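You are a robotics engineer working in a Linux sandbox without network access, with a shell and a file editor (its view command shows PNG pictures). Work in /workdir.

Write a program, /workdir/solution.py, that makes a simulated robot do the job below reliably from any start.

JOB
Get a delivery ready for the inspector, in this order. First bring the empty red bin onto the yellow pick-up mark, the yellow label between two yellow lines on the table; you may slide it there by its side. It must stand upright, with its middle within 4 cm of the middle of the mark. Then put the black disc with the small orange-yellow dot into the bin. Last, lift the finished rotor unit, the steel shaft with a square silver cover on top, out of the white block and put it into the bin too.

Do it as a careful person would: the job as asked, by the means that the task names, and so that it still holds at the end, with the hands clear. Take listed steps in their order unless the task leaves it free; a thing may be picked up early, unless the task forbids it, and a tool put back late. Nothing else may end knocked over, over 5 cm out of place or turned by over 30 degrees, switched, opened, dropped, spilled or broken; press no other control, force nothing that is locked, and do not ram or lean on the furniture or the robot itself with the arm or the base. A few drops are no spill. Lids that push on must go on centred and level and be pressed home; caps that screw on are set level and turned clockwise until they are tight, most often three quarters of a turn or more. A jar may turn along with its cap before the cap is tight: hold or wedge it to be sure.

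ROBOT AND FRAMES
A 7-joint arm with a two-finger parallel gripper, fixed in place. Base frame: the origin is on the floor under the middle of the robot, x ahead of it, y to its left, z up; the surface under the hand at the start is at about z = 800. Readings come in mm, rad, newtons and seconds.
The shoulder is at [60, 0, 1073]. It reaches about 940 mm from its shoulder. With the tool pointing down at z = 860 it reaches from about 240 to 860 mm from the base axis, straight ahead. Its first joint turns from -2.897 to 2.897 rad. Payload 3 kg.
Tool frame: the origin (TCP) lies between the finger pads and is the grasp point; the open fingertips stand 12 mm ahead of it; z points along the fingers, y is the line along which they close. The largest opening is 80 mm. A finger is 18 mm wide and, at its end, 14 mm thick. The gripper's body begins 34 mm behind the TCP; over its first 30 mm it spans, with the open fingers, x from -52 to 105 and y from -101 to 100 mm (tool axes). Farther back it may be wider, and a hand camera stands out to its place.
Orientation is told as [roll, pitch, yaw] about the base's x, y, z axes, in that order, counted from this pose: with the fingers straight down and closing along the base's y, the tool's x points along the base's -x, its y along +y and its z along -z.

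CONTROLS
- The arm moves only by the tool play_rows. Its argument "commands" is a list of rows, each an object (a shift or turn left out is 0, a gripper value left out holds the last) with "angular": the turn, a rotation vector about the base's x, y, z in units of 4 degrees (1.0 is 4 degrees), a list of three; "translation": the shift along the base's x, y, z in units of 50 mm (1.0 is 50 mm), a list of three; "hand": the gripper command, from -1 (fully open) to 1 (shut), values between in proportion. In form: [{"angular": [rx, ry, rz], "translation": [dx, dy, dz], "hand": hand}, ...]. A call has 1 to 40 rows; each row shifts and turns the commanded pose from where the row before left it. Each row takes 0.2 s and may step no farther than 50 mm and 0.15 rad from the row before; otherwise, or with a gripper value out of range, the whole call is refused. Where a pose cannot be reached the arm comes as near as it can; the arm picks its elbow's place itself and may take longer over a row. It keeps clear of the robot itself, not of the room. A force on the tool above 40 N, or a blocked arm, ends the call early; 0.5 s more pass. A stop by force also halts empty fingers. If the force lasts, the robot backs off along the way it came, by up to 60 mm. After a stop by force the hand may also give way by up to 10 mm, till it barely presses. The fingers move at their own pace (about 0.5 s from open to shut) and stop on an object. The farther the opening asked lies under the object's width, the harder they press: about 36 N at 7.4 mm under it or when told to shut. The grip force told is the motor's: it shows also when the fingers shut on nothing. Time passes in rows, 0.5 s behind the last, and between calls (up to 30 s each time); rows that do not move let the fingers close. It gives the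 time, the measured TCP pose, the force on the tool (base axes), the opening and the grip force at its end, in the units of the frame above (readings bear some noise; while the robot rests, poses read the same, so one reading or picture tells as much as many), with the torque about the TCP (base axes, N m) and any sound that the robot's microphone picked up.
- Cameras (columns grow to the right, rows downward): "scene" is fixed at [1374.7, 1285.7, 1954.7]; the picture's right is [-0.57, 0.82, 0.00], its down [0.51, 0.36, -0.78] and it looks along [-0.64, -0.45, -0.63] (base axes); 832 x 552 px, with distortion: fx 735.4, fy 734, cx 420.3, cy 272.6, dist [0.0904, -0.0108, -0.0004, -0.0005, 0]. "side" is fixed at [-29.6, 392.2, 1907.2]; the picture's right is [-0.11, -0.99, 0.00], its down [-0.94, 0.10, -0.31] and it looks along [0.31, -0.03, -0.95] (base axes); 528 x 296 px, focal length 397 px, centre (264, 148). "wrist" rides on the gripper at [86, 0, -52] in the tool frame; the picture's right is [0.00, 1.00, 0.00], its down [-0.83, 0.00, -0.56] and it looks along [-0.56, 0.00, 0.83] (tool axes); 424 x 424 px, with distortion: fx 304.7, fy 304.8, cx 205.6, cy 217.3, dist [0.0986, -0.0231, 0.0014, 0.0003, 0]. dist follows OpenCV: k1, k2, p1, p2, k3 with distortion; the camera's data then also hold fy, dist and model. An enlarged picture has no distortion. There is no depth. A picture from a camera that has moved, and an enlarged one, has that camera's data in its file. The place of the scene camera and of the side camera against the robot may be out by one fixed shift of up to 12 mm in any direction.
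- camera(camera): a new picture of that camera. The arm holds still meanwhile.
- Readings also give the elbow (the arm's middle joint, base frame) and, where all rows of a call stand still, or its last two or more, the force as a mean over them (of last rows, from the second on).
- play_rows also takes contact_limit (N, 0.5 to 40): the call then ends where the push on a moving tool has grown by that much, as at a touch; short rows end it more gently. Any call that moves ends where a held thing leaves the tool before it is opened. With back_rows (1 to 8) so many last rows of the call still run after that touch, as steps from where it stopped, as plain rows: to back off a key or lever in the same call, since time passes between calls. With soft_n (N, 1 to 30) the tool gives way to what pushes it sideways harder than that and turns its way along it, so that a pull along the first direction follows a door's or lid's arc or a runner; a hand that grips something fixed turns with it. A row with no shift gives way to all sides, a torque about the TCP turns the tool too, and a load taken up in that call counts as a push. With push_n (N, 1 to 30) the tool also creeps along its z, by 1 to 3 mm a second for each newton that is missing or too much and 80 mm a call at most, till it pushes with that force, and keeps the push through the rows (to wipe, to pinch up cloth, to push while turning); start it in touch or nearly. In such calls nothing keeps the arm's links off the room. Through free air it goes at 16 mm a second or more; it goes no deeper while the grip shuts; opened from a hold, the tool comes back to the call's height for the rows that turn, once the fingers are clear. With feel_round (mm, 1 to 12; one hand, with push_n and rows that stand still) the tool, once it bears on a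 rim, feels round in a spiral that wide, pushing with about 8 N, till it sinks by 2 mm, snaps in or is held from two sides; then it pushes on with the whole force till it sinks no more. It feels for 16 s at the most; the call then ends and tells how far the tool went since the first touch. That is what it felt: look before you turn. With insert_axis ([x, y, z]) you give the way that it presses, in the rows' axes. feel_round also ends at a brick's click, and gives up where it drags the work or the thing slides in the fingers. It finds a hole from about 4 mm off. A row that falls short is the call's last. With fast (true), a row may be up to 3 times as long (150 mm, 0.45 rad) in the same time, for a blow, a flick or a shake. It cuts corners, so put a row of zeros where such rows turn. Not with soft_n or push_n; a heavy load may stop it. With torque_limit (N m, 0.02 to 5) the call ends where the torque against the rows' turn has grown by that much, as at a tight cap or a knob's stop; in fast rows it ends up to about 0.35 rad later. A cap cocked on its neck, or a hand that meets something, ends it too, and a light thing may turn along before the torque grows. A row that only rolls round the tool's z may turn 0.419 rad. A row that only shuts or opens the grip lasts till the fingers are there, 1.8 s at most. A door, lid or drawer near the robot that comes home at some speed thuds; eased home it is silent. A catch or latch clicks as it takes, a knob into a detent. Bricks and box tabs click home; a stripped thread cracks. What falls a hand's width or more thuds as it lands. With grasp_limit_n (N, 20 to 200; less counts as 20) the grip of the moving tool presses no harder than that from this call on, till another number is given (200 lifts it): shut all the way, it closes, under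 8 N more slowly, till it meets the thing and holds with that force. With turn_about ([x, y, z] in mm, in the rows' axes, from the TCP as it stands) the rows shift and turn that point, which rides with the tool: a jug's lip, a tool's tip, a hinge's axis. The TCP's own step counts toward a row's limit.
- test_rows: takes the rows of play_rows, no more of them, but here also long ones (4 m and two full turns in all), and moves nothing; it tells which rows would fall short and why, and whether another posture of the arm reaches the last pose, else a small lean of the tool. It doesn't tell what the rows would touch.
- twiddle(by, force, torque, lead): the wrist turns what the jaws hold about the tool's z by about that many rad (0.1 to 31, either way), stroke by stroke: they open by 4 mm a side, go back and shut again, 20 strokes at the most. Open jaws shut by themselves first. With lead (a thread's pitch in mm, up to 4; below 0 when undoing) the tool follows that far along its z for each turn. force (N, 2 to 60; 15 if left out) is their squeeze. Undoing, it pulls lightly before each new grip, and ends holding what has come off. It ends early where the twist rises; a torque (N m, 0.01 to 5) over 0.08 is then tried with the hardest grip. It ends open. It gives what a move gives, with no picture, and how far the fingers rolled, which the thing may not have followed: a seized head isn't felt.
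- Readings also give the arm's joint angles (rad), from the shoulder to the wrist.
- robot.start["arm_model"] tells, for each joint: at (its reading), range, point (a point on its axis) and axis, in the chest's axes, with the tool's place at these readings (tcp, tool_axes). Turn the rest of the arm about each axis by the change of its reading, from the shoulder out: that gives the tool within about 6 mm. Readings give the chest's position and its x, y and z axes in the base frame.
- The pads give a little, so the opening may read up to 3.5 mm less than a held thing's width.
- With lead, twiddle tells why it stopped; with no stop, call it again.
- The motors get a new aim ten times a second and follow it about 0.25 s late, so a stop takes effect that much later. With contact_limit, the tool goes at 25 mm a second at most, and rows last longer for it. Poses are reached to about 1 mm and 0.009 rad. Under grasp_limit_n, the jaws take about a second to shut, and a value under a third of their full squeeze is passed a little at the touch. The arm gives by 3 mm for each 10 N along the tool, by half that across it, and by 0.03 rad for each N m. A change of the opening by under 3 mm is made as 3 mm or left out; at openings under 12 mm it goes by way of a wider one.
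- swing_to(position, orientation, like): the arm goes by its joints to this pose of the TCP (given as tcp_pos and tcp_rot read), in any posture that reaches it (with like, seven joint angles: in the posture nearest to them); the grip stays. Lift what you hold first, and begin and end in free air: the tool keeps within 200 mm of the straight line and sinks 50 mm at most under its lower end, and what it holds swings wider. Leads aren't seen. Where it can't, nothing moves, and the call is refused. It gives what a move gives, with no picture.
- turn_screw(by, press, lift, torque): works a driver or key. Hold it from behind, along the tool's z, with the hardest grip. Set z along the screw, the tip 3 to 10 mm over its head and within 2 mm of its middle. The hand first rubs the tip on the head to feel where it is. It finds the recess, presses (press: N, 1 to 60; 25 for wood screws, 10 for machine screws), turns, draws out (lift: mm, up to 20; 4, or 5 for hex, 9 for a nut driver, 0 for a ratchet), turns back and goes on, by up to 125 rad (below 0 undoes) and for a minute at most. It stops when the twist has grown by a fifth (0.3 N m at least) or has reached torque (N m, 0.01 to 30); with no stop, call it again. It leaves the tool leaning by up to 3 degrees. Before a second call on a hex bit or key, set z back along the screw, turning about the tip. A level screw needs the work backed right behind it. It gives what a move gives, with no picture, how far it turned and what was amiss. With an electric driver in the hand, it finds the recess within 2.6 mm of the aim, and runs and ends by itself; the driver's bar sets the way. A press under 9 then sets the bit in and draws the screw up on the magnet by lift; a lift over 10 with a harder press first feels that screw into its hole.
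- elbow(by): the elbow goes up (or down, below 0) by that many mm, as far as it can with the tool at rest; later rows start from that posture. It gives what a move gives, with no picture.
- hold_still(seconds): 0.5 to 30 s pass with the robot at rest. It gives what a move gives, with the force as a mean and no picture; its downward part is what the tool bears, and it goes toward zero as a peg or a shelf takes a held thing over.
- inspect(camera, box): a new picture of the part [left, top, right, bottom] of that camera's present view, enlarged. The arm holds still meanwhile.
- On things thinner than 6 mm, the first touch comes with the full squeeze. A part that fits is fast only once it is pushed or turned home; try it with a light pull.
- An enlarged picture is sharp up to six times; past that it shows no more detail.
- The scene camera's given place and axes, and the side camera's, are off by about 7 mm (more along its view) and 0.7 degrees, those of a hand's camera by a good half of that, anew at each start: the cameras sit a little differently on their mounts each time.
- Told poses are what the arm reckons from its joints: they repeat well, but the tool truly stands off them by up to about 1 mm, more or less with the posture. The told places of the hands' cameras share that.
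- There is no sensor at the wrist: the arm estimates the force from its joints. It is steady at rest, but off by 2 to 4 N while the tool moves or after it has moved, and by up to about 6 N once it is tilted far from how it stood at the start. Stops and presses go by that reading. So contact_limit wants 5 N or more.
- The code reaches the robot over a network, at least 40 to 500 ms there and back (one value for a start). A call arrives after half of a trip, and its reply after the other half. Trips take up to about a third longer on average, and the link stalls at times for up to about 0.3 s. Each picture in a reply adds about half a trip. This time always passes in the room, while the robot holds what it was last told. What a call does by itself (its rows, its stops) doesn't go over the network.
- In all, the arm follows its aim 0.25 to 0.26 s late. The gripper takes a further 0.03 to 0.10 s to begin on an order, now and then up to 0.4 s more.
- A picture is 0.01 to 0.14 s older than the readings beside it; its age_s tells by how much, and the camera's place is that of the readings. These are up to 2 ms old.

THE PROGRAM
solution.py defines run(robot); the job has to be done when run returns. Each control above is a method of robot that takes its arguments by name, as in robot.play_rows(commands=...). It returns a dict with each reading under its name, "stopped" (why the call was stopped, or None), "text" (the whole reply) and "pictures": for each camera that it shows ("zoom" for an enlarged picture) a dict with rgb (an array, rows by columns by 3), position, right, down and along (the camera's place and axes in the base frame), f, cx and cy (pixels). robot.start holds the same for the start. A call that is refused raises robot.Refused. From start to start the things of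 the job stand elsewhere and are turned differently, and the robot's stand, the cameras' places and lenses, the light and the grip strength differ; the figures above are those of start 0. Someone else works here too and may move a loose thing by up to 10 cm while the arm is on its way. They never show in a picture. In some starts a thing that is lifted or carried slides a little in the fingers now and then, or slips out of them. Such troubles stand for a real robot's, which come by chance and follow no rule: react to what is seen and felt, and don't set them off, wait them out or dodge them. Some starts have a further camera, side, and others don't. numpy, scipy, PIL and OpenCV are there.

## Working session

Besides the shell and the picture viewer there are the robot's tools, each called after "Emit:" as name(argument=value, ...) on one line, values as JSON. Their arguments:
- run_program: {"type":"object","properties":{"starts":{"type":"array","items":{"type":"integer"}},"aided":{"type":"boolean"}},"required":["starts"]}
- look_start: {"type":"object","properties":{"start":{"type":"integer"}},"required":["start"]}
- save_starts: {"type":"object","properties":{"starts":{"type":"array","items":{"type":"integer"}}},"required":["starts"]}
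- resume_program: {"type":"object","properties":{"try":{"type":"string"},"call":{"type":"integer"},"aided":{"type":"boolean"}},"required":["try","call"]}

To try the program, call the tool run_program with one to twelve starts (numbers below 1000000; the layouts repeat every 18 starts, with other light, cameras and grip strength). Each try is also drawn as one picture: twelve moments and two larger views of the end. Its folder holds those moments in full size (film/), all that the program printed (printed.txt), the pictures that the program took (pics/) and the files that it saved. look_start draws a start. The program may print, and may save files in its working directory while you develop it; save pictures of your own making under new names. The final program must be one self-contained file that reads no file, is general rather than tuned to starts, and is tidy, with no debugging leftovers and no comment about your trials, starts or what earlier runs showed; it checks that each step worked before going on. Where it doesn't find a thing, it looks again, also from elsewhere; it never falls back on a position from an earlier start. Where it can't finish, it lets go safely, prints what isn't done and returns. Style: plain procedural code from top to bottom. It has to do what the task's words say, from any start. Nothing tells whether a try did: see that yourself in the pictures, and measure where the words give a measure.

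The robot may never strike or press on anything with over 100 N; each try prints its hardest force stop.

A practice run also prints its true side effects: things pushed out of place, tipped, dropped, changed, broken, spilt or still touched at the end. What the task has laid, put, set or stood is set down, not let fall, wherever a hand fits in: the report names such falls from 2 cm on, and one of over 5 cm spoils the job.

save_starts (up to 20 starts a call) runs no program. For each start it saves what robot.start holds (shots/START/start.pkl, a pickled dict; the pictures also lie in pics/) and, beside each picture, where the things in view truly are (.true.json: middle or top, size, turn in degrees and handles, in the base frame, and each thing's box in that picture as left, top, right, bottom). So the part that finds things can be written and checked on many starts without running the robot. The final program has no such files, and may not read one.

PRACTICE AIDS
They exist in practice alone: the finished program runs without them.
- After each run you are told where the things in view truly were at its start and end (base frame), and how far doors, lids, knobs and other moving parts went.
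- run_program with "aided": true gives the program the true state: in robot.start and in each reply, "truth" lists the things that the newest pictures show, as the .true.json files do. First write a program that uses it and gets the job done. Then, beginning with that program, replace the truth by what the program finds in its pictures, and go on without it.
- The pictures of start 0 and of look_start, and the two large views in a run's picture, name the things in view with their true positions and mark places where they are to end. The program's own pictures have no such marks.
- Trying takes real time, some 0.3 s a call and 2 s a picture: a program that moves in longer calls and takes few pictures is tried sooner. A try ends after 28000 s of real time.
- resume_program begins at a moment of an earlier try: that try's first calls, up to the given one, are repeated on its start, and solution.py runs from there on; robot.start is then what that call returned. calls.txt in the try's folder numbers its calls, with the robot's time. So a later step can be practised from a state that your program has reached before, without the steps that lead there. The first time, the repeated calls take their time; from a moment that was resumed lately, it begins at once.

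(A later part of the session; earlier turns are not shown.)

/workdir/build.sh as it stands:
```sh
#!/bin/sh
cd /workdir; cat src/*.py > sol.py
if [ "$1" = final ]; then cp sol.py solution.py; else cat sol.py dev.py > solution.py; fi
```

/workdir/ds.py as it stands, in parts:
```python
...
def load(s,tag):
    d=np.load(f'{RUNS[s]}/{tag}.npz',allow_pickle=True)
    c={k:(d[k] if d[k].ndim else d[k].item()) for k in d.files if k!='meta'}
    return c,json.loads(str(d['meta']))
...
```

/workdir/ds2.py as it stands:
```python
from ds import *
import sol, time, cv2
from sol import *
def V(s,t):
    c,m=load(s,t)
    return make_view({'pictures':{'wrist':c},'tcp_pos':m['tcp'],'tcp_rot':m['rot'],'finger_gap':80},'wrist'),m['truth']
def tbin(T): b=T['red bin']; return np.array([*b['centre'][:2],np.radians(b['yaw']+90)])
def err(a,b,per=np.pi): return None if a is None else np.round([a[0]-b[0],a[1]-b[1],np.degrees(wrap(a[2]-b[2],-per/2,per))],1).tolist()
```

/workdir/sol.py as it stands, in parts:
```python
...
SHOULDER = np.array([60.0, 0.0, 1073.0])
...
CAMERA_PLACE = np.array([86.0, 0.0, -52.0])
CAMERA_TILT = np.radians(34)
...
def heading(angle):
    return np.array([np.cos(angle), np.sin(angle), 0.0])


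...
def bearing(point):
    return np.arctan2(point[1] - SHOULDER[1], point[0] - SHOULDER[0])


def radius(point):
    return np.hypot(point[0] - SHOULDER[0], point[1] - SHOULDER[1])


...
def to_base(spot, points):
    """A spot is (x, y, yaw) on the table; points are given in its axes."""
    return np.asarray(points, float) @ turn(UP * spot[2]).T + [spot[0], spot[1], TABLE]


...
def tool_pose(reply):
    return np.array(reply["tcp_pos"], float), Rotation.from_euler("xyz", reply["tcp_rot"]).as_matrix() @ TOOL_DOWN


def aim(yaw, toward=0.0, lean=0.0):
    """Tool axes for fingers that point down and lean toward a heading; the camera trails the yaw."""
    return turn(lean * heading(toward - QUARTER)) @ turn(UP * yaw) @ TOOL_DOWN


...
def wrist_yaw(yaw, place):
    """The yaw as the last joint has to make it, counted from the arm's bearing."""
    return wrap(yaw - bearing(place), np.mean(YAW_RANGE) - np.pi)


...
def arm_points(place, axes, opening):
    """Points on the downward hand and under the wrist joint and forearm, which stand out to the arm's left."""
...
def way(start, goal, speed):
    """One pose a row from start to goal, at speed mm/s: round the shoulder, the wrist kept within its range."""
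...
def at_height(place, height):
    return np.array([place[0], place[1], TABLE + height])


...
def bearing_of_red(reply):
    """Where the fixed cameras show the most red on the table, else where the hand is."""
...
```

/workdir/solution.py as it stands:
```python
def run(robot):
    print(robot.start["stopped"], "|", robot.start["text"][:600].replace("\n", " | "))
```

Emit:
resume_program(try="039_start121", call=33)

```text
start 121: the program ran to its end; ended at 84 s after 0 calls; force stops 0; side effects: none; picture: runs/054_start121/film.png
truly, at the start (base frame, mm): red bin middle [794.0, 172.0, 850.0], turned 2.0 degrees; yellow pick-up mark top [812.0, 40.0, 800.0], turned -90.0 degrees; test disc middle [379.0, 540.0, 806.0], turned -109.0 degrees; pressed rotor unit middle [527.0, 442.0, 886.0], turned -90.0 degrees; back cover of the pressed unit middle [527.0, 442.0, 949.0], turned to 0.0 degrees (shut 0.0, open 360.0); white unit stand middle [527.0, 442.0, 834.0], turned -90.0 degrees
truly, at the end (base frame, mm): red bin middle [812.0, 45.0, 850.0], turned 91.0 degrees; yellow pick-up mark top [812.0, 40.0, 800.0], turned -90.0 degrees; test disc middle [739.0, 194.0, 806.0], turned 179.0 degrees; pressed rotor unit middle [527.0, 442.0, 886.0], turned -90.0 degrees; red emergency stop middle [665.0, 445.0, 858.0], slid to 0.0 (shut 0.0, open 8.0); press power switch middle [626.0, 500.0, 844.0], turned to 90.0 degrees (shut 0.0, open 90.0); white unit stand middle [527.0, 442.0, 834.0], turned -90.0 degrees; back cover of the pressed unit middle [527.0, 442.0, 949.0], turned to 0.0 degrees (shut 0.0, open 360.0); counter reset button middle [622.0, 550.0, 839.0], slid to -0.0 (shut 0.0, open 4.0); bench scale middle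 [460.0, -73.0, 809.0], turned -90.0 degrees; press button middle [622.0, 600.0, 839.0], slid to -0.0 (shut 0.0, open 4.0)
truly, parts that move: back cover of the pressed unit turns from 0 (shut) to 360 (open) degrees: 0 at the start, 0 to 0 on the way, 0 at the end; arbor press ram slides from 0 (shut) to 39 (open) mm: 0 at the start, 0 to 0 on the way, 0 at the end; arbor press lever turns from 0 (shut) to 90 (open) degrees: -0 at the start, -0 to -0 on the way, -0 at the end; red emergency stop slides from 0 (shut) to 8 (open) mm: 0 at the start, 0 to 0 on the way, 0 at the end; press power switch turns from 0 (shut) to 90 (open) degrees: 90 at the start, 90 to 90 on the way, 90 at the end; counter reset button slides from 0 (shut) to 4 (open) mm: -0 at the start, -0 to -0 on the way, -0 at the end; press button slides from 0 (shut) to 4 (open) mm: -0 at the start, -0 to -0 on the way, -0 at the end; back button slides from 0 (shut) to 4 (open) mm: -0 at the start, -0 to -0 on the way, -0 at the end
stopped in row 1: the held thing left the tool; the commanded pose is now the measured one | clock: 83.6 | tcp_pos: [744.7, 194.8, 844.9] | tcp_rot: [0.037, 0.0, -1.561] | wrist_force: [1.0, 0.9, 1.2] | ft_torque: [-0.11, 0.07, -0.04] | finger_gap: 0.0 | finger_force: 29.6 | joint angles: [0.641, 0.819, -0.445, 1.538, 0.419, 0.845, 1.611] | elbow: [307.0, 139.9, 1235.0] | joints allow a turn about the tool's z of: [0.524, -5.934] | chest position: [-0.1, 0.1, 1072.8] | chest axes: [[1.0, 0.0, 0.0], [0.0, 1.0, 0.0], [0.0, 0.0, 1.0]] | stopped in row 1: the held thing left the tool; the commanded pose is now the measured one
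```

```bash
cd /workdir && ./build.sh final && cp solution.py final_055.py && cp -r src src_bak8; python -c "import solution" && wc -l solution.py
```

```text
1279 solution.py
```

Emit:
run_program(starts=[116,1037,1106,1124,1073,1096])

```text
start 116: the program ran to its end; ended at 185 s after 82 calls; force stops 0; side effects: none; picture: runs/055_start116/film.png
truly, at the start (base frame, mm): red bin middle [295.0, 479.0, 850.0], turned 123.0 degrees; yellow pick-up mark top [511.0, 567.0, 800.0], turned -45.0 degrees; test disc middle [26.0, 494.0, 806.0], turned -125.0 degrees; pressed rotor unit middle [65.0, 610.0, 886.0], turned -45.0 degrees; back cover of the pressed unit middle [65.0, 610.0, 949.0], turned to 0.0 degrees (shut 0.0, open 360.0)
truly, at the end (base frame, mm): red bin middle [510.0, 574.0, 850.0], turned 136.0 degrees; yellow pick-up mark top [511.0, 567.0, 800.0], turned -45.0 degrees; test disc middle [490.0, 599.0, 810.0], turned 144.0 degrees; pressed rotor unit middle [520.0, 552.0, 831.0], turned -119.0 degrees; arbor press ram middle [608.0, 325.0, 1123.0], slid to 0.0 (shut 0.0, open 39.0); arbor press lever middle [644.0, 298.0, 1228.0], turned to -0.0 degrees (shut 0.0, open 90.0); back cover of the pressed unit middle [562.0, 596.0, 846.0], turned to -0.3 degrees (shut 0.0, open 360.0)
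truly, parts that move: back cover of the pressed unit turns from 0 (shut) to 360 (open) degrees: 0 at the start, -0.9 to 3.2 on the way, -0.3 at the end; arbor press lever turns from 0 (shut) to 90 (open) degrees: -0 at the start, -0 to -0 on the way, -0 at the end; arbor press ram slides from 0 (shut) to 39 (open) mm: 0 at the start, 0 to 0 on the way, 0 at the end; red emergency stop slides from 0 (shut) to 8 (open) mm: 0 at the start, 0 to 0 on the way, 0 at the end; press power switch turns from 0 (shut) to 90 (open) degrees: 90 at the start, 90 to 90 on the way, 90 at the end; bench scale tare button slides from 0 (shut) to 2 (open) mm: -0 at the start, -0 to -0 on the way, -0 at the end; counter reset button slides from 0 (shut) to 4 (open) mm: -0 at the start, -0 to -0 on the way, -0 at the end; press button slides from 0 (shut) to 4 (open) mm: -0 at the start, -0 to -0 on the way, -0 at the end
Done: the bin is on the mark, with the disc and the unit in it.

start 1037: the program ran to its end; ended at 194 s after 98 calls; force stops 0; side effects: none; picture: runs/055_start1037/film.png
truly, at the start (base frame, mm): red bin middle [310.0, 766.0, 850.0], turned -123.0 degrees; yellow pick-up mark top [546.0, 673.0, 800.0], turned -45.0 degrees; test disc middle [151.0, 459.0, 806.0], turned -71.0 degrees; pressed rotor unit middle [51.0, 765.0, 886.0], turned -45.0 degrees
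truly, at the end (base frame, mm): red bin middle [528.0, 658.0, 850.0], turned 136.0 degrees; yellow pick-up mark top [546.0, 673.0, 800.0], turned -45.0 degrees; test disc middle [516.0, 688.0, 810.0], turned -131.0 degrees; pressed rotor unit middle [533.0, 639.0, 831.0], turned -135.0 degrees; arbor press ram middle [643.0, 431.0, 1123.0], slid to 0.0 (shut 0.0, open 39.0); arbor press lever middle [680.0, 404.0, 1228.0], turned to -0.0 degrees (shut 0.0, open 90.0); back cover of the pressed unit middle [576.0, 683.0, 846.0], turned to 3.1 degrees (shut 0.0, open 360.0); bench scale middle [368.0, 354.0, 809.0], turned -45.0 degrees
truly, parts that move: arbor press ram slides from 0 (shut) to 39 (open) mm: 0 at the start, 0 to 0 on the way, 0 at the end; arbor press lever turns from 0 (shut) to 90 (open) degrees: -0 at the start, -0 to -0 on the way, -0 at the end; back cover of the pressed unit turns from 0 (shut) to 360 (open) degrees: 0 at the start, 0 to 5.5 on the way, 3.1 at the end; red emergency stop slides from 0 (shut) to 8 (open) mm: 0 at the start, 0 to 0 on the way, 0 at the end; press power switch turns from 0 (shut) to 90 (open) degrees: 90 at the start, 90 to 90 on the way, 90 at the end; counter reset button slides from 0 (shut) to 4 (open) mm: -0 at the start, -0 to -0 on the way, -0 at the end; bench scale tare button slides from 0 (shut) to 2 (open) mm: -0 at the start, -0 to -0 on the way, -0 at the end; press button slides from 0 (shut) to 4 (open) mm: -0 at the start, -0 to -0 on the way, -0 at the end
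Done: the bin is on the mark, with the disc and the unit in it.

start 1106: the program ran to its end; ended at 208 s after 97 calls; force stops 0; side effects: none; picture: runs/055_start1106/film.png
truly, at the start (base frame, mm): red bin middle [295.0, 479.0, 850.0], turned 123.0 degrees; yellow pick-up mark top [511.0, 567.0, 800.0], turned -45.0 degrees; test disc middle [26.0, 494.0, 806.0], turned -125.0 degrees; pressed rotor unit middle [65.0, 610.0, 886.0], turned -45.0 degrees; back cover of the pressed unit middle [65.0, 610.0, 949.0], turned to 0.0 degrees (shut 0.0, open 360.0)
truly, at the end (base frame, mm): red bin middle [514.0, 566.0, 850.0], turned 134.0 degrees; yellow pick-up mark top [511.0, 567.0, 800.0], turned -45.0 degrees; test disc middle [494.0, 589.0, 810.0], turned 162.0 degrees; pressed rotor unit middle [520.0, 544.0, 831.0], turned 180.0 degrees; arbor press ram middle [608.0, 325.0, 1123.0], slid to 0.0 (shut 0.0, open 39.0); arbor press lever middle [644.0, 298.0, 1228.0], turned to -0.0 degrees (shut 0.0, open 90.0); back cover of the pressed unit middle [565.0, 586.0, 846.0], turned to 15.1 degrees (shut 0.0, open 360.0)
truly, parts that move: back cover of the pressed unit turns from 0 (shut) to 360 (open) degrees: 0 at the start, 0 to 15.1 on the way, 15.1 at the end; arbor press lever turns from 0 (shut) to 90 (open) degrees: -0 at the start, -0 to -0 on the way, -0 at the end; arbor press ram slides from 0 (shut) to 39 (open) mm: 0 at the start, 0 to 0 on the way, 0 at the end; red emergency stop slides from 0 (shut) to 8 (open) mm: 0 at the start, 0 to 0 on the way, 0 at the end; press power switch turns from 0 (shut) to 90 (open) degrees: 90 at the start, 90 to 90 on the way, 90 at the end; counter reset button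 slides from 0 (shut) to 4 (open) mm: -0 at the start, -0 to -0 on the way, -0 at the end; bench scale tare button slides from 0 (shut) to 2 (open) mm: -0 at the start, -0 to -0 on the way, -0 at the end; press button slides from 0 (shut) to 4 (open) mm: -0 at the start, -0 to -0 on the way, -0 at the end
Trouble: the disc slipped out of the fingers.
Done: the bin is on the mark, with the disc and the unit in it.

start 1124: the program ran to its end; ended at 165 s after 82 calls; force stops 0; side effects: none; picture: runs/055_start1124/film.png
truly, at the start (base frame, mm): red bin middle [295.0, 479.0, 850.0], turned 123.0 degrees; yellow pick-up mark top [511.0, 567.0, 800.0], turned -45.0 degrees; test disc middle [26.0, 494.0, 806.0], turned -125.0 degrees; pressed rotor unit middle [65.0, 610.0, 886.0], turned -45.0 degrees; back cover of the pressed unit middle [65.0, 610.0, 949.0], turned to 0.0 degrees (shut 0.0, open 360.0)
truly, at the end (base frame, mm): red bin middle [513.0, 568.0, 850.0], turned 134.0 degrees; yellow pick-up mark top [511.0, 567.0, 800.0], turned -45.0 degrees; test disc middle [495.0, 589.0, 810.0], turned 144.0 degrees; pressed rotor unit middle [520.0, 546.0, 831.0], turned -121.0 degrees; arbor press ram middle [608.0, 325.0, 1123.0], slid to 0.0 (shut 0.0, open 39.0); arbor press lever middle [644.0, 298.0, 1228.0], turned to -0.0 degrees (shut 0.0, open 90.0); back cover of the pressed unit middle [564.0, 589.0, 846.0], turned to -0.5 degrees (shut 0.0, open 360.0)
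truly, parts that move: back cover of the pressed unit turns from 0 (shut) to 360 (open) degrees: 0 at the start, -2.7 to 1.8 on the way, -0.5 at the end; arbor press lever turns from 0 (shut) to 90 (open) degrees: -0 at the start, -0 to -0 on the way, -0 at the end; arbor press ram slides from 0 (shut) to 39 (open) mm: 0 at the start, 0 to 0 on the way, 0 at the end; red emergency stop slides from 0 (shut) to 8 (open) mm: 0 at the start, 0 to 0 on the way, 0 at the end; press power switch turns from 0 (shut) to 90 (open) degrees: 90 at the start, 90 to 90 on the way, 90 at the end; counter reset button slides from 0 (shut) to 4 (open) mm: -0 at the start, -0 to -0 on the way, -0 at the end; press button slides from 0 (shut) to 4 (open) mm: -0 at the start, -0 to -0 on the way, -0 at the end; back button slides from 0 (shut) to 4 (open) mm: -0 at the start, -0 to -0 on the way, -0 at the end
Done: the bin is on the mark, with the disc and the unit in it.

start 1073: the program ran to its end; ended at 158 s after 75 calls; force stops 0; side effects: none; picture: runs/055_start1073/film.png
truly, at the start (base frame, mm): red bin middle [310.0, 766.0, 850.0], turned -123.0 degrees; yellow pick-up mark top [546.0, 673.0, 800.0], turned -45.0 degrees; test disc middle [150.0, 459.0, 806.0], turned -71.0 degrees; pressed rotor unit middle [51.0, 765.0, 886.0], turned -45.0 degrees; back cover of the pressed unit middle [51.0, 765.0, 949.0], turned to 0.0 degrees (shut 0.0, open 360.0)
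truly, at the end (base frame, mm): red bin middle [527.0, 658.0, 850.0], turned 135.0 degrees; yellow pick-up mark top [546.0, 673.0, 800.0], turned -45.0 degrees; test disc middle [512.0, 684.0, 810.0], turned -131.0 degrees; pressed rotor unit middle [533.0, 637.0, 831.0], turned -107.0 degrees; arbor press ram middle [643.0, 432.0, 1123.0], slid to 0.0 (shut 0.0, open 39.0); arbor press lever middle [680.0, 404.0, 1228.0], turned to -0.0 degrees (shut 0.0, open 90.0); back cover of the pressed unit middle [576.0, 680.0, 846.0], turned to -3.7 degrees (shut 0.0, open 360.0); bench scale middle [368.0, 354.0, 809.0], turned -45.0 degrees
truly, parts that move: back cover of the pressed unit turns from 0 (shut) to 360 (open) degrees: 0 at the start, -5.8 to 1.5 on the way, -3.7 at the end; red emergency stop slides from 0 (shut) to 8 (open) mm: 0 at the start, 0 to 0 on the way, 0 at the end; arbor press ram slides from 0 (shut) to 39 (open) mm: 0 at the start, 0 to 0 on the way, 0 at the end; press power switch turns from 0 (shut) to 90 (open) degrees: 90 at the start, 90 to 90 on the way, 90 at the end; counter reset button slides from 0 (shut) to 4 (open) mm: -0 at the start, -0 to -0 on the way, -0 at the end; arbor press lever turns from 0 (shut) to 90 (open) degrees: -0 at the start, -0 to -0 on the way, -0 at the end; bench scale tare button slides from 0 (shut) to 2 (open) mm: -0 at the start, -0 to -0 on the way, -0 at the end; press button slides from 0 (shut) to 4 (open) mm: -0 at the start, -0 to -0 on the way, -0 at the end
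Done: the bin is on the mark, with the disc and the unit in it.

start 1096: the program ran to its end; ended at 204 s after 101 calls; force stops 0; side effects: none; picture: runs/055_start1096/film.png
truly, at the start (base frame, mm): red bin middle [496.0, 614.0, 850.0], turned 125.0 degrees; yellow pick-up mark top [581.0, 638.0, 800.0], turned -45.0 degrees; test disc middle [166.0, 530.0, 806.0], turned -63.0 degrees; pressed rotor unit middle [138.0, 678.0, 886.0], turned -45.0 degrees; back cover of the pressed unit middle [138.0, 678.0, 949.0], turned to 0.0 degrees (shut 0.0, open 360.0)
truly, at the end (base frame, mm): red bin middle [565.0, 618.0, 850.0], turned 135.0 degrees; yellow pick-up mark top [581.0, 638.0, 800.0], turned -45.0 degrees; test disc middle [544.0, 638.0, 810.0], turned -149.0 degrees; pressed rotor unit middle [568.0, 601.0, 831.0], turned -118.0 degrees; arbor press ram middle [679.0, 396.0, 1123.0], slid to 0.0 (shut 0.0, open 39.0); arbor press lever middle [715.0, 369.0, 1228.0], turned to -0.0 degrees (shut 0.0, open 90.0); back cover of the pressed unit middle [612.0, 644.0, 846.0], turned to -1.2 degrees (shut 0.0, open 360.0); bench scale middle [455.0, 267.0, 809.0], turned -45.0 degrees
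truly, parts that move: back cover of the pressed unit turns from 0 (shut) to 360 (open) degrees: 0 at the start, -2.6 to 0 on the way, -1.2 at the end; arbor press ram slides from 0 (shut) to 39 (open) mm: 0 at the start, 0 to 0 on the way, 0 at the end; arbor press lever turns from 0 (shut) to 90 (open) degrees: -0 at the start, -0 to -0 on the way, -0 at the end; red emergency stop slides from 0 (shut) to 8 (open) mm: 0 at the start, 0 to 0 on the way, 0 at the end; bench scale tare button slides from 0 (shut) to 2 (open) mm: -0 at the start, -0 to -0 on the way, -0 at the end; press power switch turns from 0 (shut) to 90 (open) degrees: 90 at the start, 90 to 90 on the way, 90 at the end; counter reset button slides from 0 (shut) to 4 (open) mm: -0 at the start, -0 to -0 on the way, -0 at the end; press button slides from 0 (shut) to 4 (open) mm: -0 at the start, -0 to -0 on the way, -0 at the end
Trouble: the disc slipped out of the fingers.
Trouble: the disc slipped out of the fingers.
Done: the bin is on the mark, with the disc and the unit in it.
```

View /workdir/runs/055_start1037/film.png

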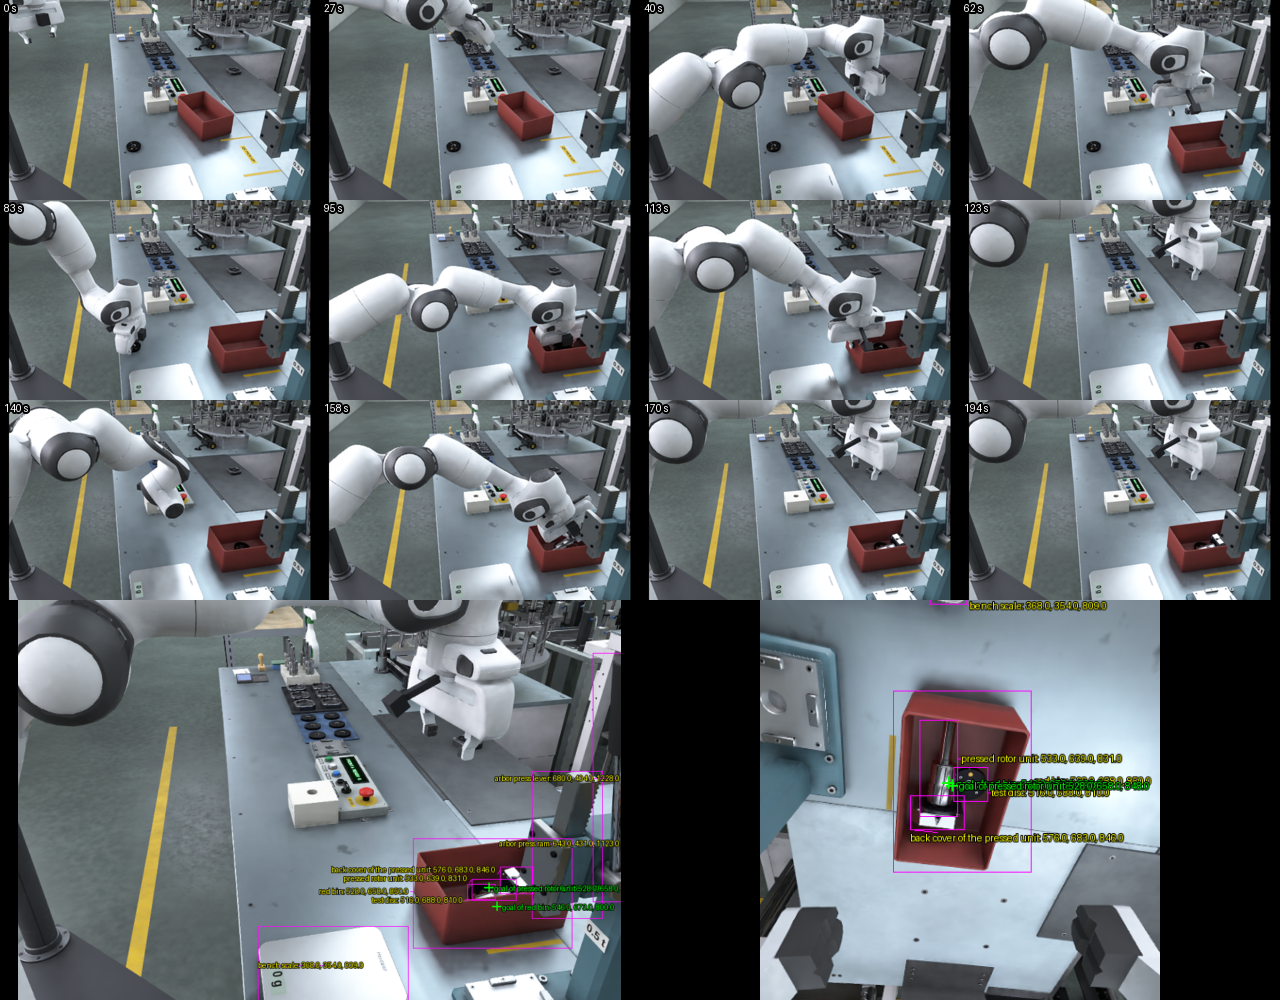

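```bash
cd /workdir; cat rep.py; python - <<'E'
import pickle,numpy as np,glob,os,sol
E
```

```text
import sys,glob,re
# events of a batch: rep.py 016
for f in sorted(glob.glob(f'runs/{sys.argv[1]}_*'),key=lambda f:int(f.split('start')[1])):
    L=open(f+'/log.txt').read().splitlines(); forces=[int(m.group(1)) for l in L for m in [re.search(r'grasp .*/(\d+)',l)] if m]
    print(f[5:],'grip',max(forces or [0]),'end',L and [l for l in L if l[0]!=' '][-1].split()[0],'|',open(f+'/printed.txt').read().strip().replace('\n','; ')[-400:])
    for l in L:
        if 'left the tool' in l or 'passed its' in l or 'heard' in l or 'REACH' in l or 'blocked' in l: print('     ',re.sub(r'\.0\b','',l).replace(', ',',')[:170])
```

Emit:
save_starts(starts=[2011,2029,2047,2065,2083,2012,2030,2048,2066,2084,2000,2018,2036,2054,2072,2008,2026,2044,2005,2023])

```text
shots/2011: start.pkl, pics/000_scene.true.json, pics/000_wrist.true.json, pics/000_side.true.json
shots/2029: start.pkl, pics/000_scene.true.json, pics/000_wrist.true.json, pics/000_side.true.json
shots/2047: start.pkl, pics/000_scene.true.json, pics/000_wrist.true.json, pics/000_side.true.json
shots/2065: start.pkl, pics/000_scene.true.json, pics/000_wrist.true.json, pics/000_side.true.json
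shots/2083: start.pkl, pics/000_scene.true.json, pics/000_wrist.true.json, pics/000_side.true.json
shots/2012: start.pkl, pics/000_scene.true.json, pics/000_wrist.true.json, pics/000_side.true.json
shots/2030: start.pkl, pics/000_scene.true.json, pics/000_wrist.true.json, pics/000_side.true.json
shots/2048: start.pkl, pics/000_scene.true.json, pics/000_wrist.true.json, pics/000_side.true.json
shots/2066: start.pkl, pics/000_scene.true.json, pics/000_wrist.true.json, pics/000_side.true.json
shots/2084: start.pkl, pics/000_scene.true.json, pics/000_wrist.true.json, pics/000_side.true.json
shots/2000: start.pkl, pics/000_scene.true.json, pics/000_wrist.true.json, pics/000_side.true.json
shots/2018: start.pkl, pics/000_scene.true.json, pics/000_wrist.true.json, pics/000_side.true.json
shots/2036: start.pkl, pics/000_scene.true.json, pics/000_wrist.true.json, pics/000_side.true.json
shots/2054: start.pkl, pics/000_scene.true.json, pics/000_wrist.true.json, pics/000_side.true.json
shots/2072: start.pkl, pics/000_scene.true.json, pics/000_wrist.true.json, pics/000_side.true.json
shots/2008: start.pkl, pics/000_scene.true.json, pics/000_wrist.true.json, pics/000_side.true.json
shots/2026: start.pkl, pics/000_scene.true.json, pics/000_wrist.true.json, pics/000_side.true.json
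shots/2044: start.pkl, pics/000_scene.true.json, pics/000_wrist.true.json, pics/000_side.true.json
shots/2005: start.pkl, pics/000_scene.true.json, pics/000_wrist.true.json, pics/000_side.true.json
shots/2023: start.pkl, pics/000_scene.true.json, pics/000_wrist.true.json, pics/000_side.true.json
```

Emit:
save_starts(starts=[1998,1999,2001,2002,2003,2004,2007,2010,2013,2015,2016,2017,2019,2020,2021,2022,2025,2028,2031,2033])

```text
shots/1998: start.pkl, pics/000_scene.true.json, pics/000_wrist.true.json, pics/000_side.true.json
shots/1999: start.pkl, pics/000_scene.true.json, pics/000_wrist.true.json, pics/000_side.true.json
shots/2001: start.pkl, pics/000_scene.true.json, pics/000_wrist.true.json, pics/000_side.true.json
shots/2002: start.pkl, pics/000_scene.true.json, pics/000_wrist.true.json, pics/000_side.true.json
shots/2003: start.pkl, pics/000_scene.true.json, pics/000_wrist.true.json, pics/000_side.true.json
shots/2004: start.pkl, pics/000_scene.true.json, pics/000_wrist.true.json, pics/000_side.true.json
shots/2007: start.pkl, pics/000_scene.true.json, pics/000_wrist.true.json, pics/000_side.true.json
shots/2010: start.pkl, pics/000_scene.true.json, pics/000_wrist.true.json, pics/000_side.true.json
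shots/2013: start.pkl, pics/000_scene.true.json, pics/000_wrist.true.json, pics/000_side.true.json
shots/2015: start.pkl, pics/000_scene.true.json, pics/000_wrist.true.json, pics/000_side.true.json
shots/2016: start.pkl, pics/000_scene.true.json, pics/000_wrist.true.json, pics/000_side.true.json
shots/2017: start.pkl, pics/000_scene.true.json, pics/000_wrist.true.json, pics/000_side.true.json
shots/2019: start.pkl, pics/000_scene.true.json, pics/000_wrist.true.json, pics/000_side.true.json
shots/2020: start.pkl, pics/000_scene.true.json, pics/000_wrist.true.json, pics/000_side.true.json
shots/2021: start.pkl, pics/000_scene.true.json, pics/000_wrist.true.json, pics/000_side.true.json
shots/2022: start.pkl, pics/000_scene.true.json, pics/000_wrist.true.json, pics/000_side.true.json
shots/2025: start.pkl, pics/000_scene.true.json, pics/000_wrist.true.json, pics/000_side.true.json
shots/2028: start.pkl, pics/000_scene.true.json, pics/000_wrist.true.json, pics/000_side.true.json
shots/2031: start.pkl, pics/000_scene.true.json, pics/000_wrist.true.json, pics/000_side.true.json
shots/2033: start.pkl, pics/000_scene.true.json, pics/000_wrist.true.json, pics/000_side.true.json
```

```bash
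cd /workdir && cat t8.py | head -40; python - <<'E'
import json
print(json.dumps(json.load(open('/workdir/shots/2011/pics/000_scene.true.json')))[:700])
E
```

```text
from ds2 import *
import pickle
# routes and disc-grasp feasibility maps
def layout(s):
    T={}
    for c in ('scene','wrist','side'):
        for x in json.load(open(f'shots/{s}/pics/000_{c}.true.json'))['things']: T[x['name']]=x
    m=T['yellow pick-up mark']; ms=np.array([*m['top'][:2],np.radians(m['yaw'])]); u=T['pressed rotor unit']['centre']
    fx=[(x,y,0) for x in range(160,320,10) for y in range(-180,50,10)]+[(x,y,0) for x in range(-700,-355,10) for y in range(-195,-60,10)]
    job=dict(mark=ms,block=np.array([u[0],u[1],ms[2]]),cover=np.array([u[0],u[1],ms[2]]),fixtures=cKDTree(to_base(ms,fx)[:,:2]),done=set(),disc=np.array(T['test disc']['centre']))
    job['bin']=bin_goal(job); return job,T
if __name__=='__main__':
  ims=[]
  for s in (5,6,11,13,15,2):
    job,T=layout(s); ms=job['mark']; im=np.full((250,300,3),255,np.uint8)
    P=lambda p:tuple(int(v) for v in (to_spot(ms,at_height(p,0))[:2]*[1,-1]+[650,170])/2.8)
    box=lambda sp,a,b,c:cv2.polylines(im,[np.array([P(q) for q in to_base(sp,[(a,b,0),(-a,b,0),(-a,-b,0),(a,-b,0)])])],True,c,1)
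    box(job['bin'],*BIN_HALF,(255,0,0)); box(job['block'],55,55,(0,0,0))
    for q in job['fixtures'].data[::3]: cv2.circle(im,P(q),1,(0,150,150),-1)
    d=plan_disc_drop(job); g=plan_disc_grasp(job,0); be=to_base(job['bin'],[-22,130,215]); st=at_height(job['disc'],215)
    cs=plan_disc_route(job,st,be); cs=[st,*np.atleast_2d(cs),be]; L=aim(0.)
    for a,b in zip(cs,cs[1:]):
        for p,_ in way((a,L),(b,L),60): cv2.circle(im,P(p),1,(0,0,255),-1)
    cv2.circle(im,P(job['disc']),10,(0,0,0),1); ang=lambda a:round(np.degrees(np.arccos(min(1,-a[2,2]))))
    if s in (11,13):
      for x in range(-200,60,14):
        for y in range(-110,50,14):
            p=to_base(ms,[x,y,6]); j=dict(job,disc=p)
            if clearance(j,p[None],bin_walls(job['bin']))<29: continue
            q=plan_disc_grasp(j,4 if in_bin(j,p) else 0)
            if q is None: cv2.circle(im,P(p),2,(255,0,255),-1)
    cv2.putText(im,f"{s} drop {to_spot(outward(job['bin']),d[0])[0]:.0f} {ang(d[1])} or{overreach(*d):.0f} grasp {ang(g[1])}",(3,14),0,0.45,(0,100,0),1); cv2.rectangle(im,(0,0),(299,249),(200,200,200)); ims.append(im)
  sheet(ims,3,sc=1.3)
{"time_s": 0.0, "things": [{"name": "red bin", "centre": [794.0, 172.0, 850.0], "size": [150.0, 235.0, 100.0], "yaw": 2.0, "tilt": 0, "foot_top_z": [800.0, 900.0], "box": [509, 248, 694, 416]}, {"name": "yellow pick-up mark", "top": [812.0, 40.0, 800.0], "size": [196.0, 170.0], "yaw": -90.0}, {"name": "test disc", "centre": [379.0, 540.0, 806.0], "size": [59.0, 59.0, 12.0], "yaw": -109.0, "tilt": 0, "foot_top_z": [800.0, 811.0], "box": [249, 267, 285, 291]}, {"name": "pressed rotor unit", "centre": [527.0, 442.0, 886.0], "size": [59.0, 59.0, 160.0], "yaw": -90.0, "tilt": 0, "foot_top_z": [806.0, 966.0], "box": [352, 208, 377, 267]}, {"name": "back cover of the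 pressed unit", "centre": [527.0
```

```bash
cd /workdir && cat > t23.py <<'E'
import pickle,json,glob,os,numpy as np
from sol import *
marks={}
rows=[]
for d in sorted(glob.glob('shots/*'),key=lambda x:int(os.path.basename(x))):
    n=int(os.path.basename(d)); s=pickle.load(open(d+'/start.pkl','rb')); T={}
    for f in glob.glob(d+'/pics/*.true.json'):
        for x in json.load(open(f))['things']: T[x['name']]=x
    if 'yellow pick-up mark' in T:
        m=T['yellow pick-up mark']; marks[n%18]=np.array([*m['top'][:2],np.radians(m['yaw'])])
    ms=marks[n%18]
    # press: ram at (240,-102) z<=1150, lever from (285,-97,1100) up to 1370
    press=to_base(ms,[(x,y,z) for x,y,zs in ((240,-102,(150,360)),(285,-97,(280,580)),(240,0,(0,350)),(240,-50,(250,350))) for z in np.arange(*zs,10)])
    angle=bearing_of_red(s); axes=aim(angle,angle,0.52-CAMERA_TILT); place=at_height(SHOULDER+380*heading(angle),500)-axes@CAMERA_PLACE
    poses=[tool_pose(s)]+way(tool_pose(s),(place,axes),190); tree=cKDTree(press)
    room=[tree.query(arm_points(*p,80))[0].min() for p in poses]
    err=angle-bearing(T['red bin']['centre']) if 'red bin' in T else np.nan
    rows.append((min(room),n,n%18,np.round(s['tcp_pos']).tolist(),round(bearing(s['tcp_pos']),2),round(room[0]),round(err,2),round(s['joint angles'][2],2),round(wrist_yaw(0,s['tcp_pos']),2)))
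print(len(rows))
print('nearest press'); [print(round(r[0]),*r[1:]) for r in sorted(rows)[:6]]
print('bearing extremes'); R=sorted(rows,key=lambda r:r[4]); [print(round(r[0]),*r[1:]) for r in R[:5]+R[-9:]]
print('red error'); [print(round(r[0]),*r[1:]) for r in sorted(rows,key=lambda r:-abs(np.nan_to_num(r[6],nan=9)))[:6]]
print('z range',min(r[3][2] for r in rows),max(r[3][2] for r in rows),'radius',min(radius(r[3]) for r in rows),max(radius(r[3]) for r in rows))
E
python t23.py
```

```text
79
nearest press
121 2012 14 [484.0, -166.0, 1163.0] -0.37 130 -0.03 -0.04 0.37
127 2013 15 [492.0, 265.0, 1217.0] 0.55 127 -0.01 0.04 -0.55
161 2066 14 [233.0, 509.0, 1178.0] 1.24 662 -0.1 0.01 -1.24
162 14 14 [346.0, -162.0, 1131.0] -0.52 263 -0.01 -0.21 0.52
182 1019 11 [446.0, 310.0, 1156.0] 0.68 182 0.06 0.02 -0.68
185 15 15 [466.0, 144.0, 1135.0] 0.34 196 -0.03 0.04 -0.34
bearing extremes
162 14 14 [346.0, -162.0, 1131.0] -0.52 263 -0.01 -0.21 0.52
121 2012 14 [484.0, -166.0, 1163.0] -0.37 130 -0.03 -0.04 0.37
198 2017 1 [497.0, -145.0, 1214.0] -0.32 199 -0.07 -0.04 0.32
220 2083 13 [461.0, -98.0, 1163.0] -0.24 220 -0.02 -0.02 0.24
204 2047 13 [475.0, -87.0, 1127.0] -0.21 204 0.1 -0.04 0.21
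383 2018 2 [-92.0, 441.0, 1142.0] 1.9 714 -0.01 0.48 -1.9
288 16 16 [-105.0, 474.0, 1136.0] 1.91 691 0.01 0.53 -1.91
359 1073 11 [-109.0, 473.0, 1172.0] 1.91 675 -0.0 0.73 -1.91
292 1096 16 [-110.0, 472.0, 1180.0] 1.92 705 0.02 0.66 -1.92
293 1114 16 [-88.0, 407.0, 1133.0] 1.92 683 0.02 0.25 -1.92
283 116 8 [-134.0, 388.0, 1222.0] 2.04 644 0.0 0.9 -2.04
286 1106 8 [-144.0, 384.0, 1221.0] 2.06 650 0.01 0.91 -2.06
280 1124 8 [-147.0, 383.0, 1221.0] 2.07 652 -0.01 0.91 -2.07
337 1037 11 [-167.0, 374.0, 1221.0] 2.12 717 -0.06 0.84 -2.12
red error
208 3 3 [424.0, 258.0, 1123.0] 0.62 208 -0.15 0.01 -0.62
279 9 9 [207.0, 403.0, 1123.0] 1.22 455 -0.11 0.01 -1.22
204 2047 13 [475.0, -87.0, 1127.0] -0.21 204 0.1 -0.04 0.21
161 2066 14 [233.0, 509.0, 1178.0] 1.24 662 -0.1 0.01 -1.24
259 6 6 [220.0, 431.0, 1202.0] 1.21 418 -0.09 0.0 -1.21
421 2000 2 [218.0, 443.0, 1142.0] 1.23 449 0.09 0.01 -1.23
z range 1112.0 1222.0 radius 327.3438559069041 556.561766563245
```

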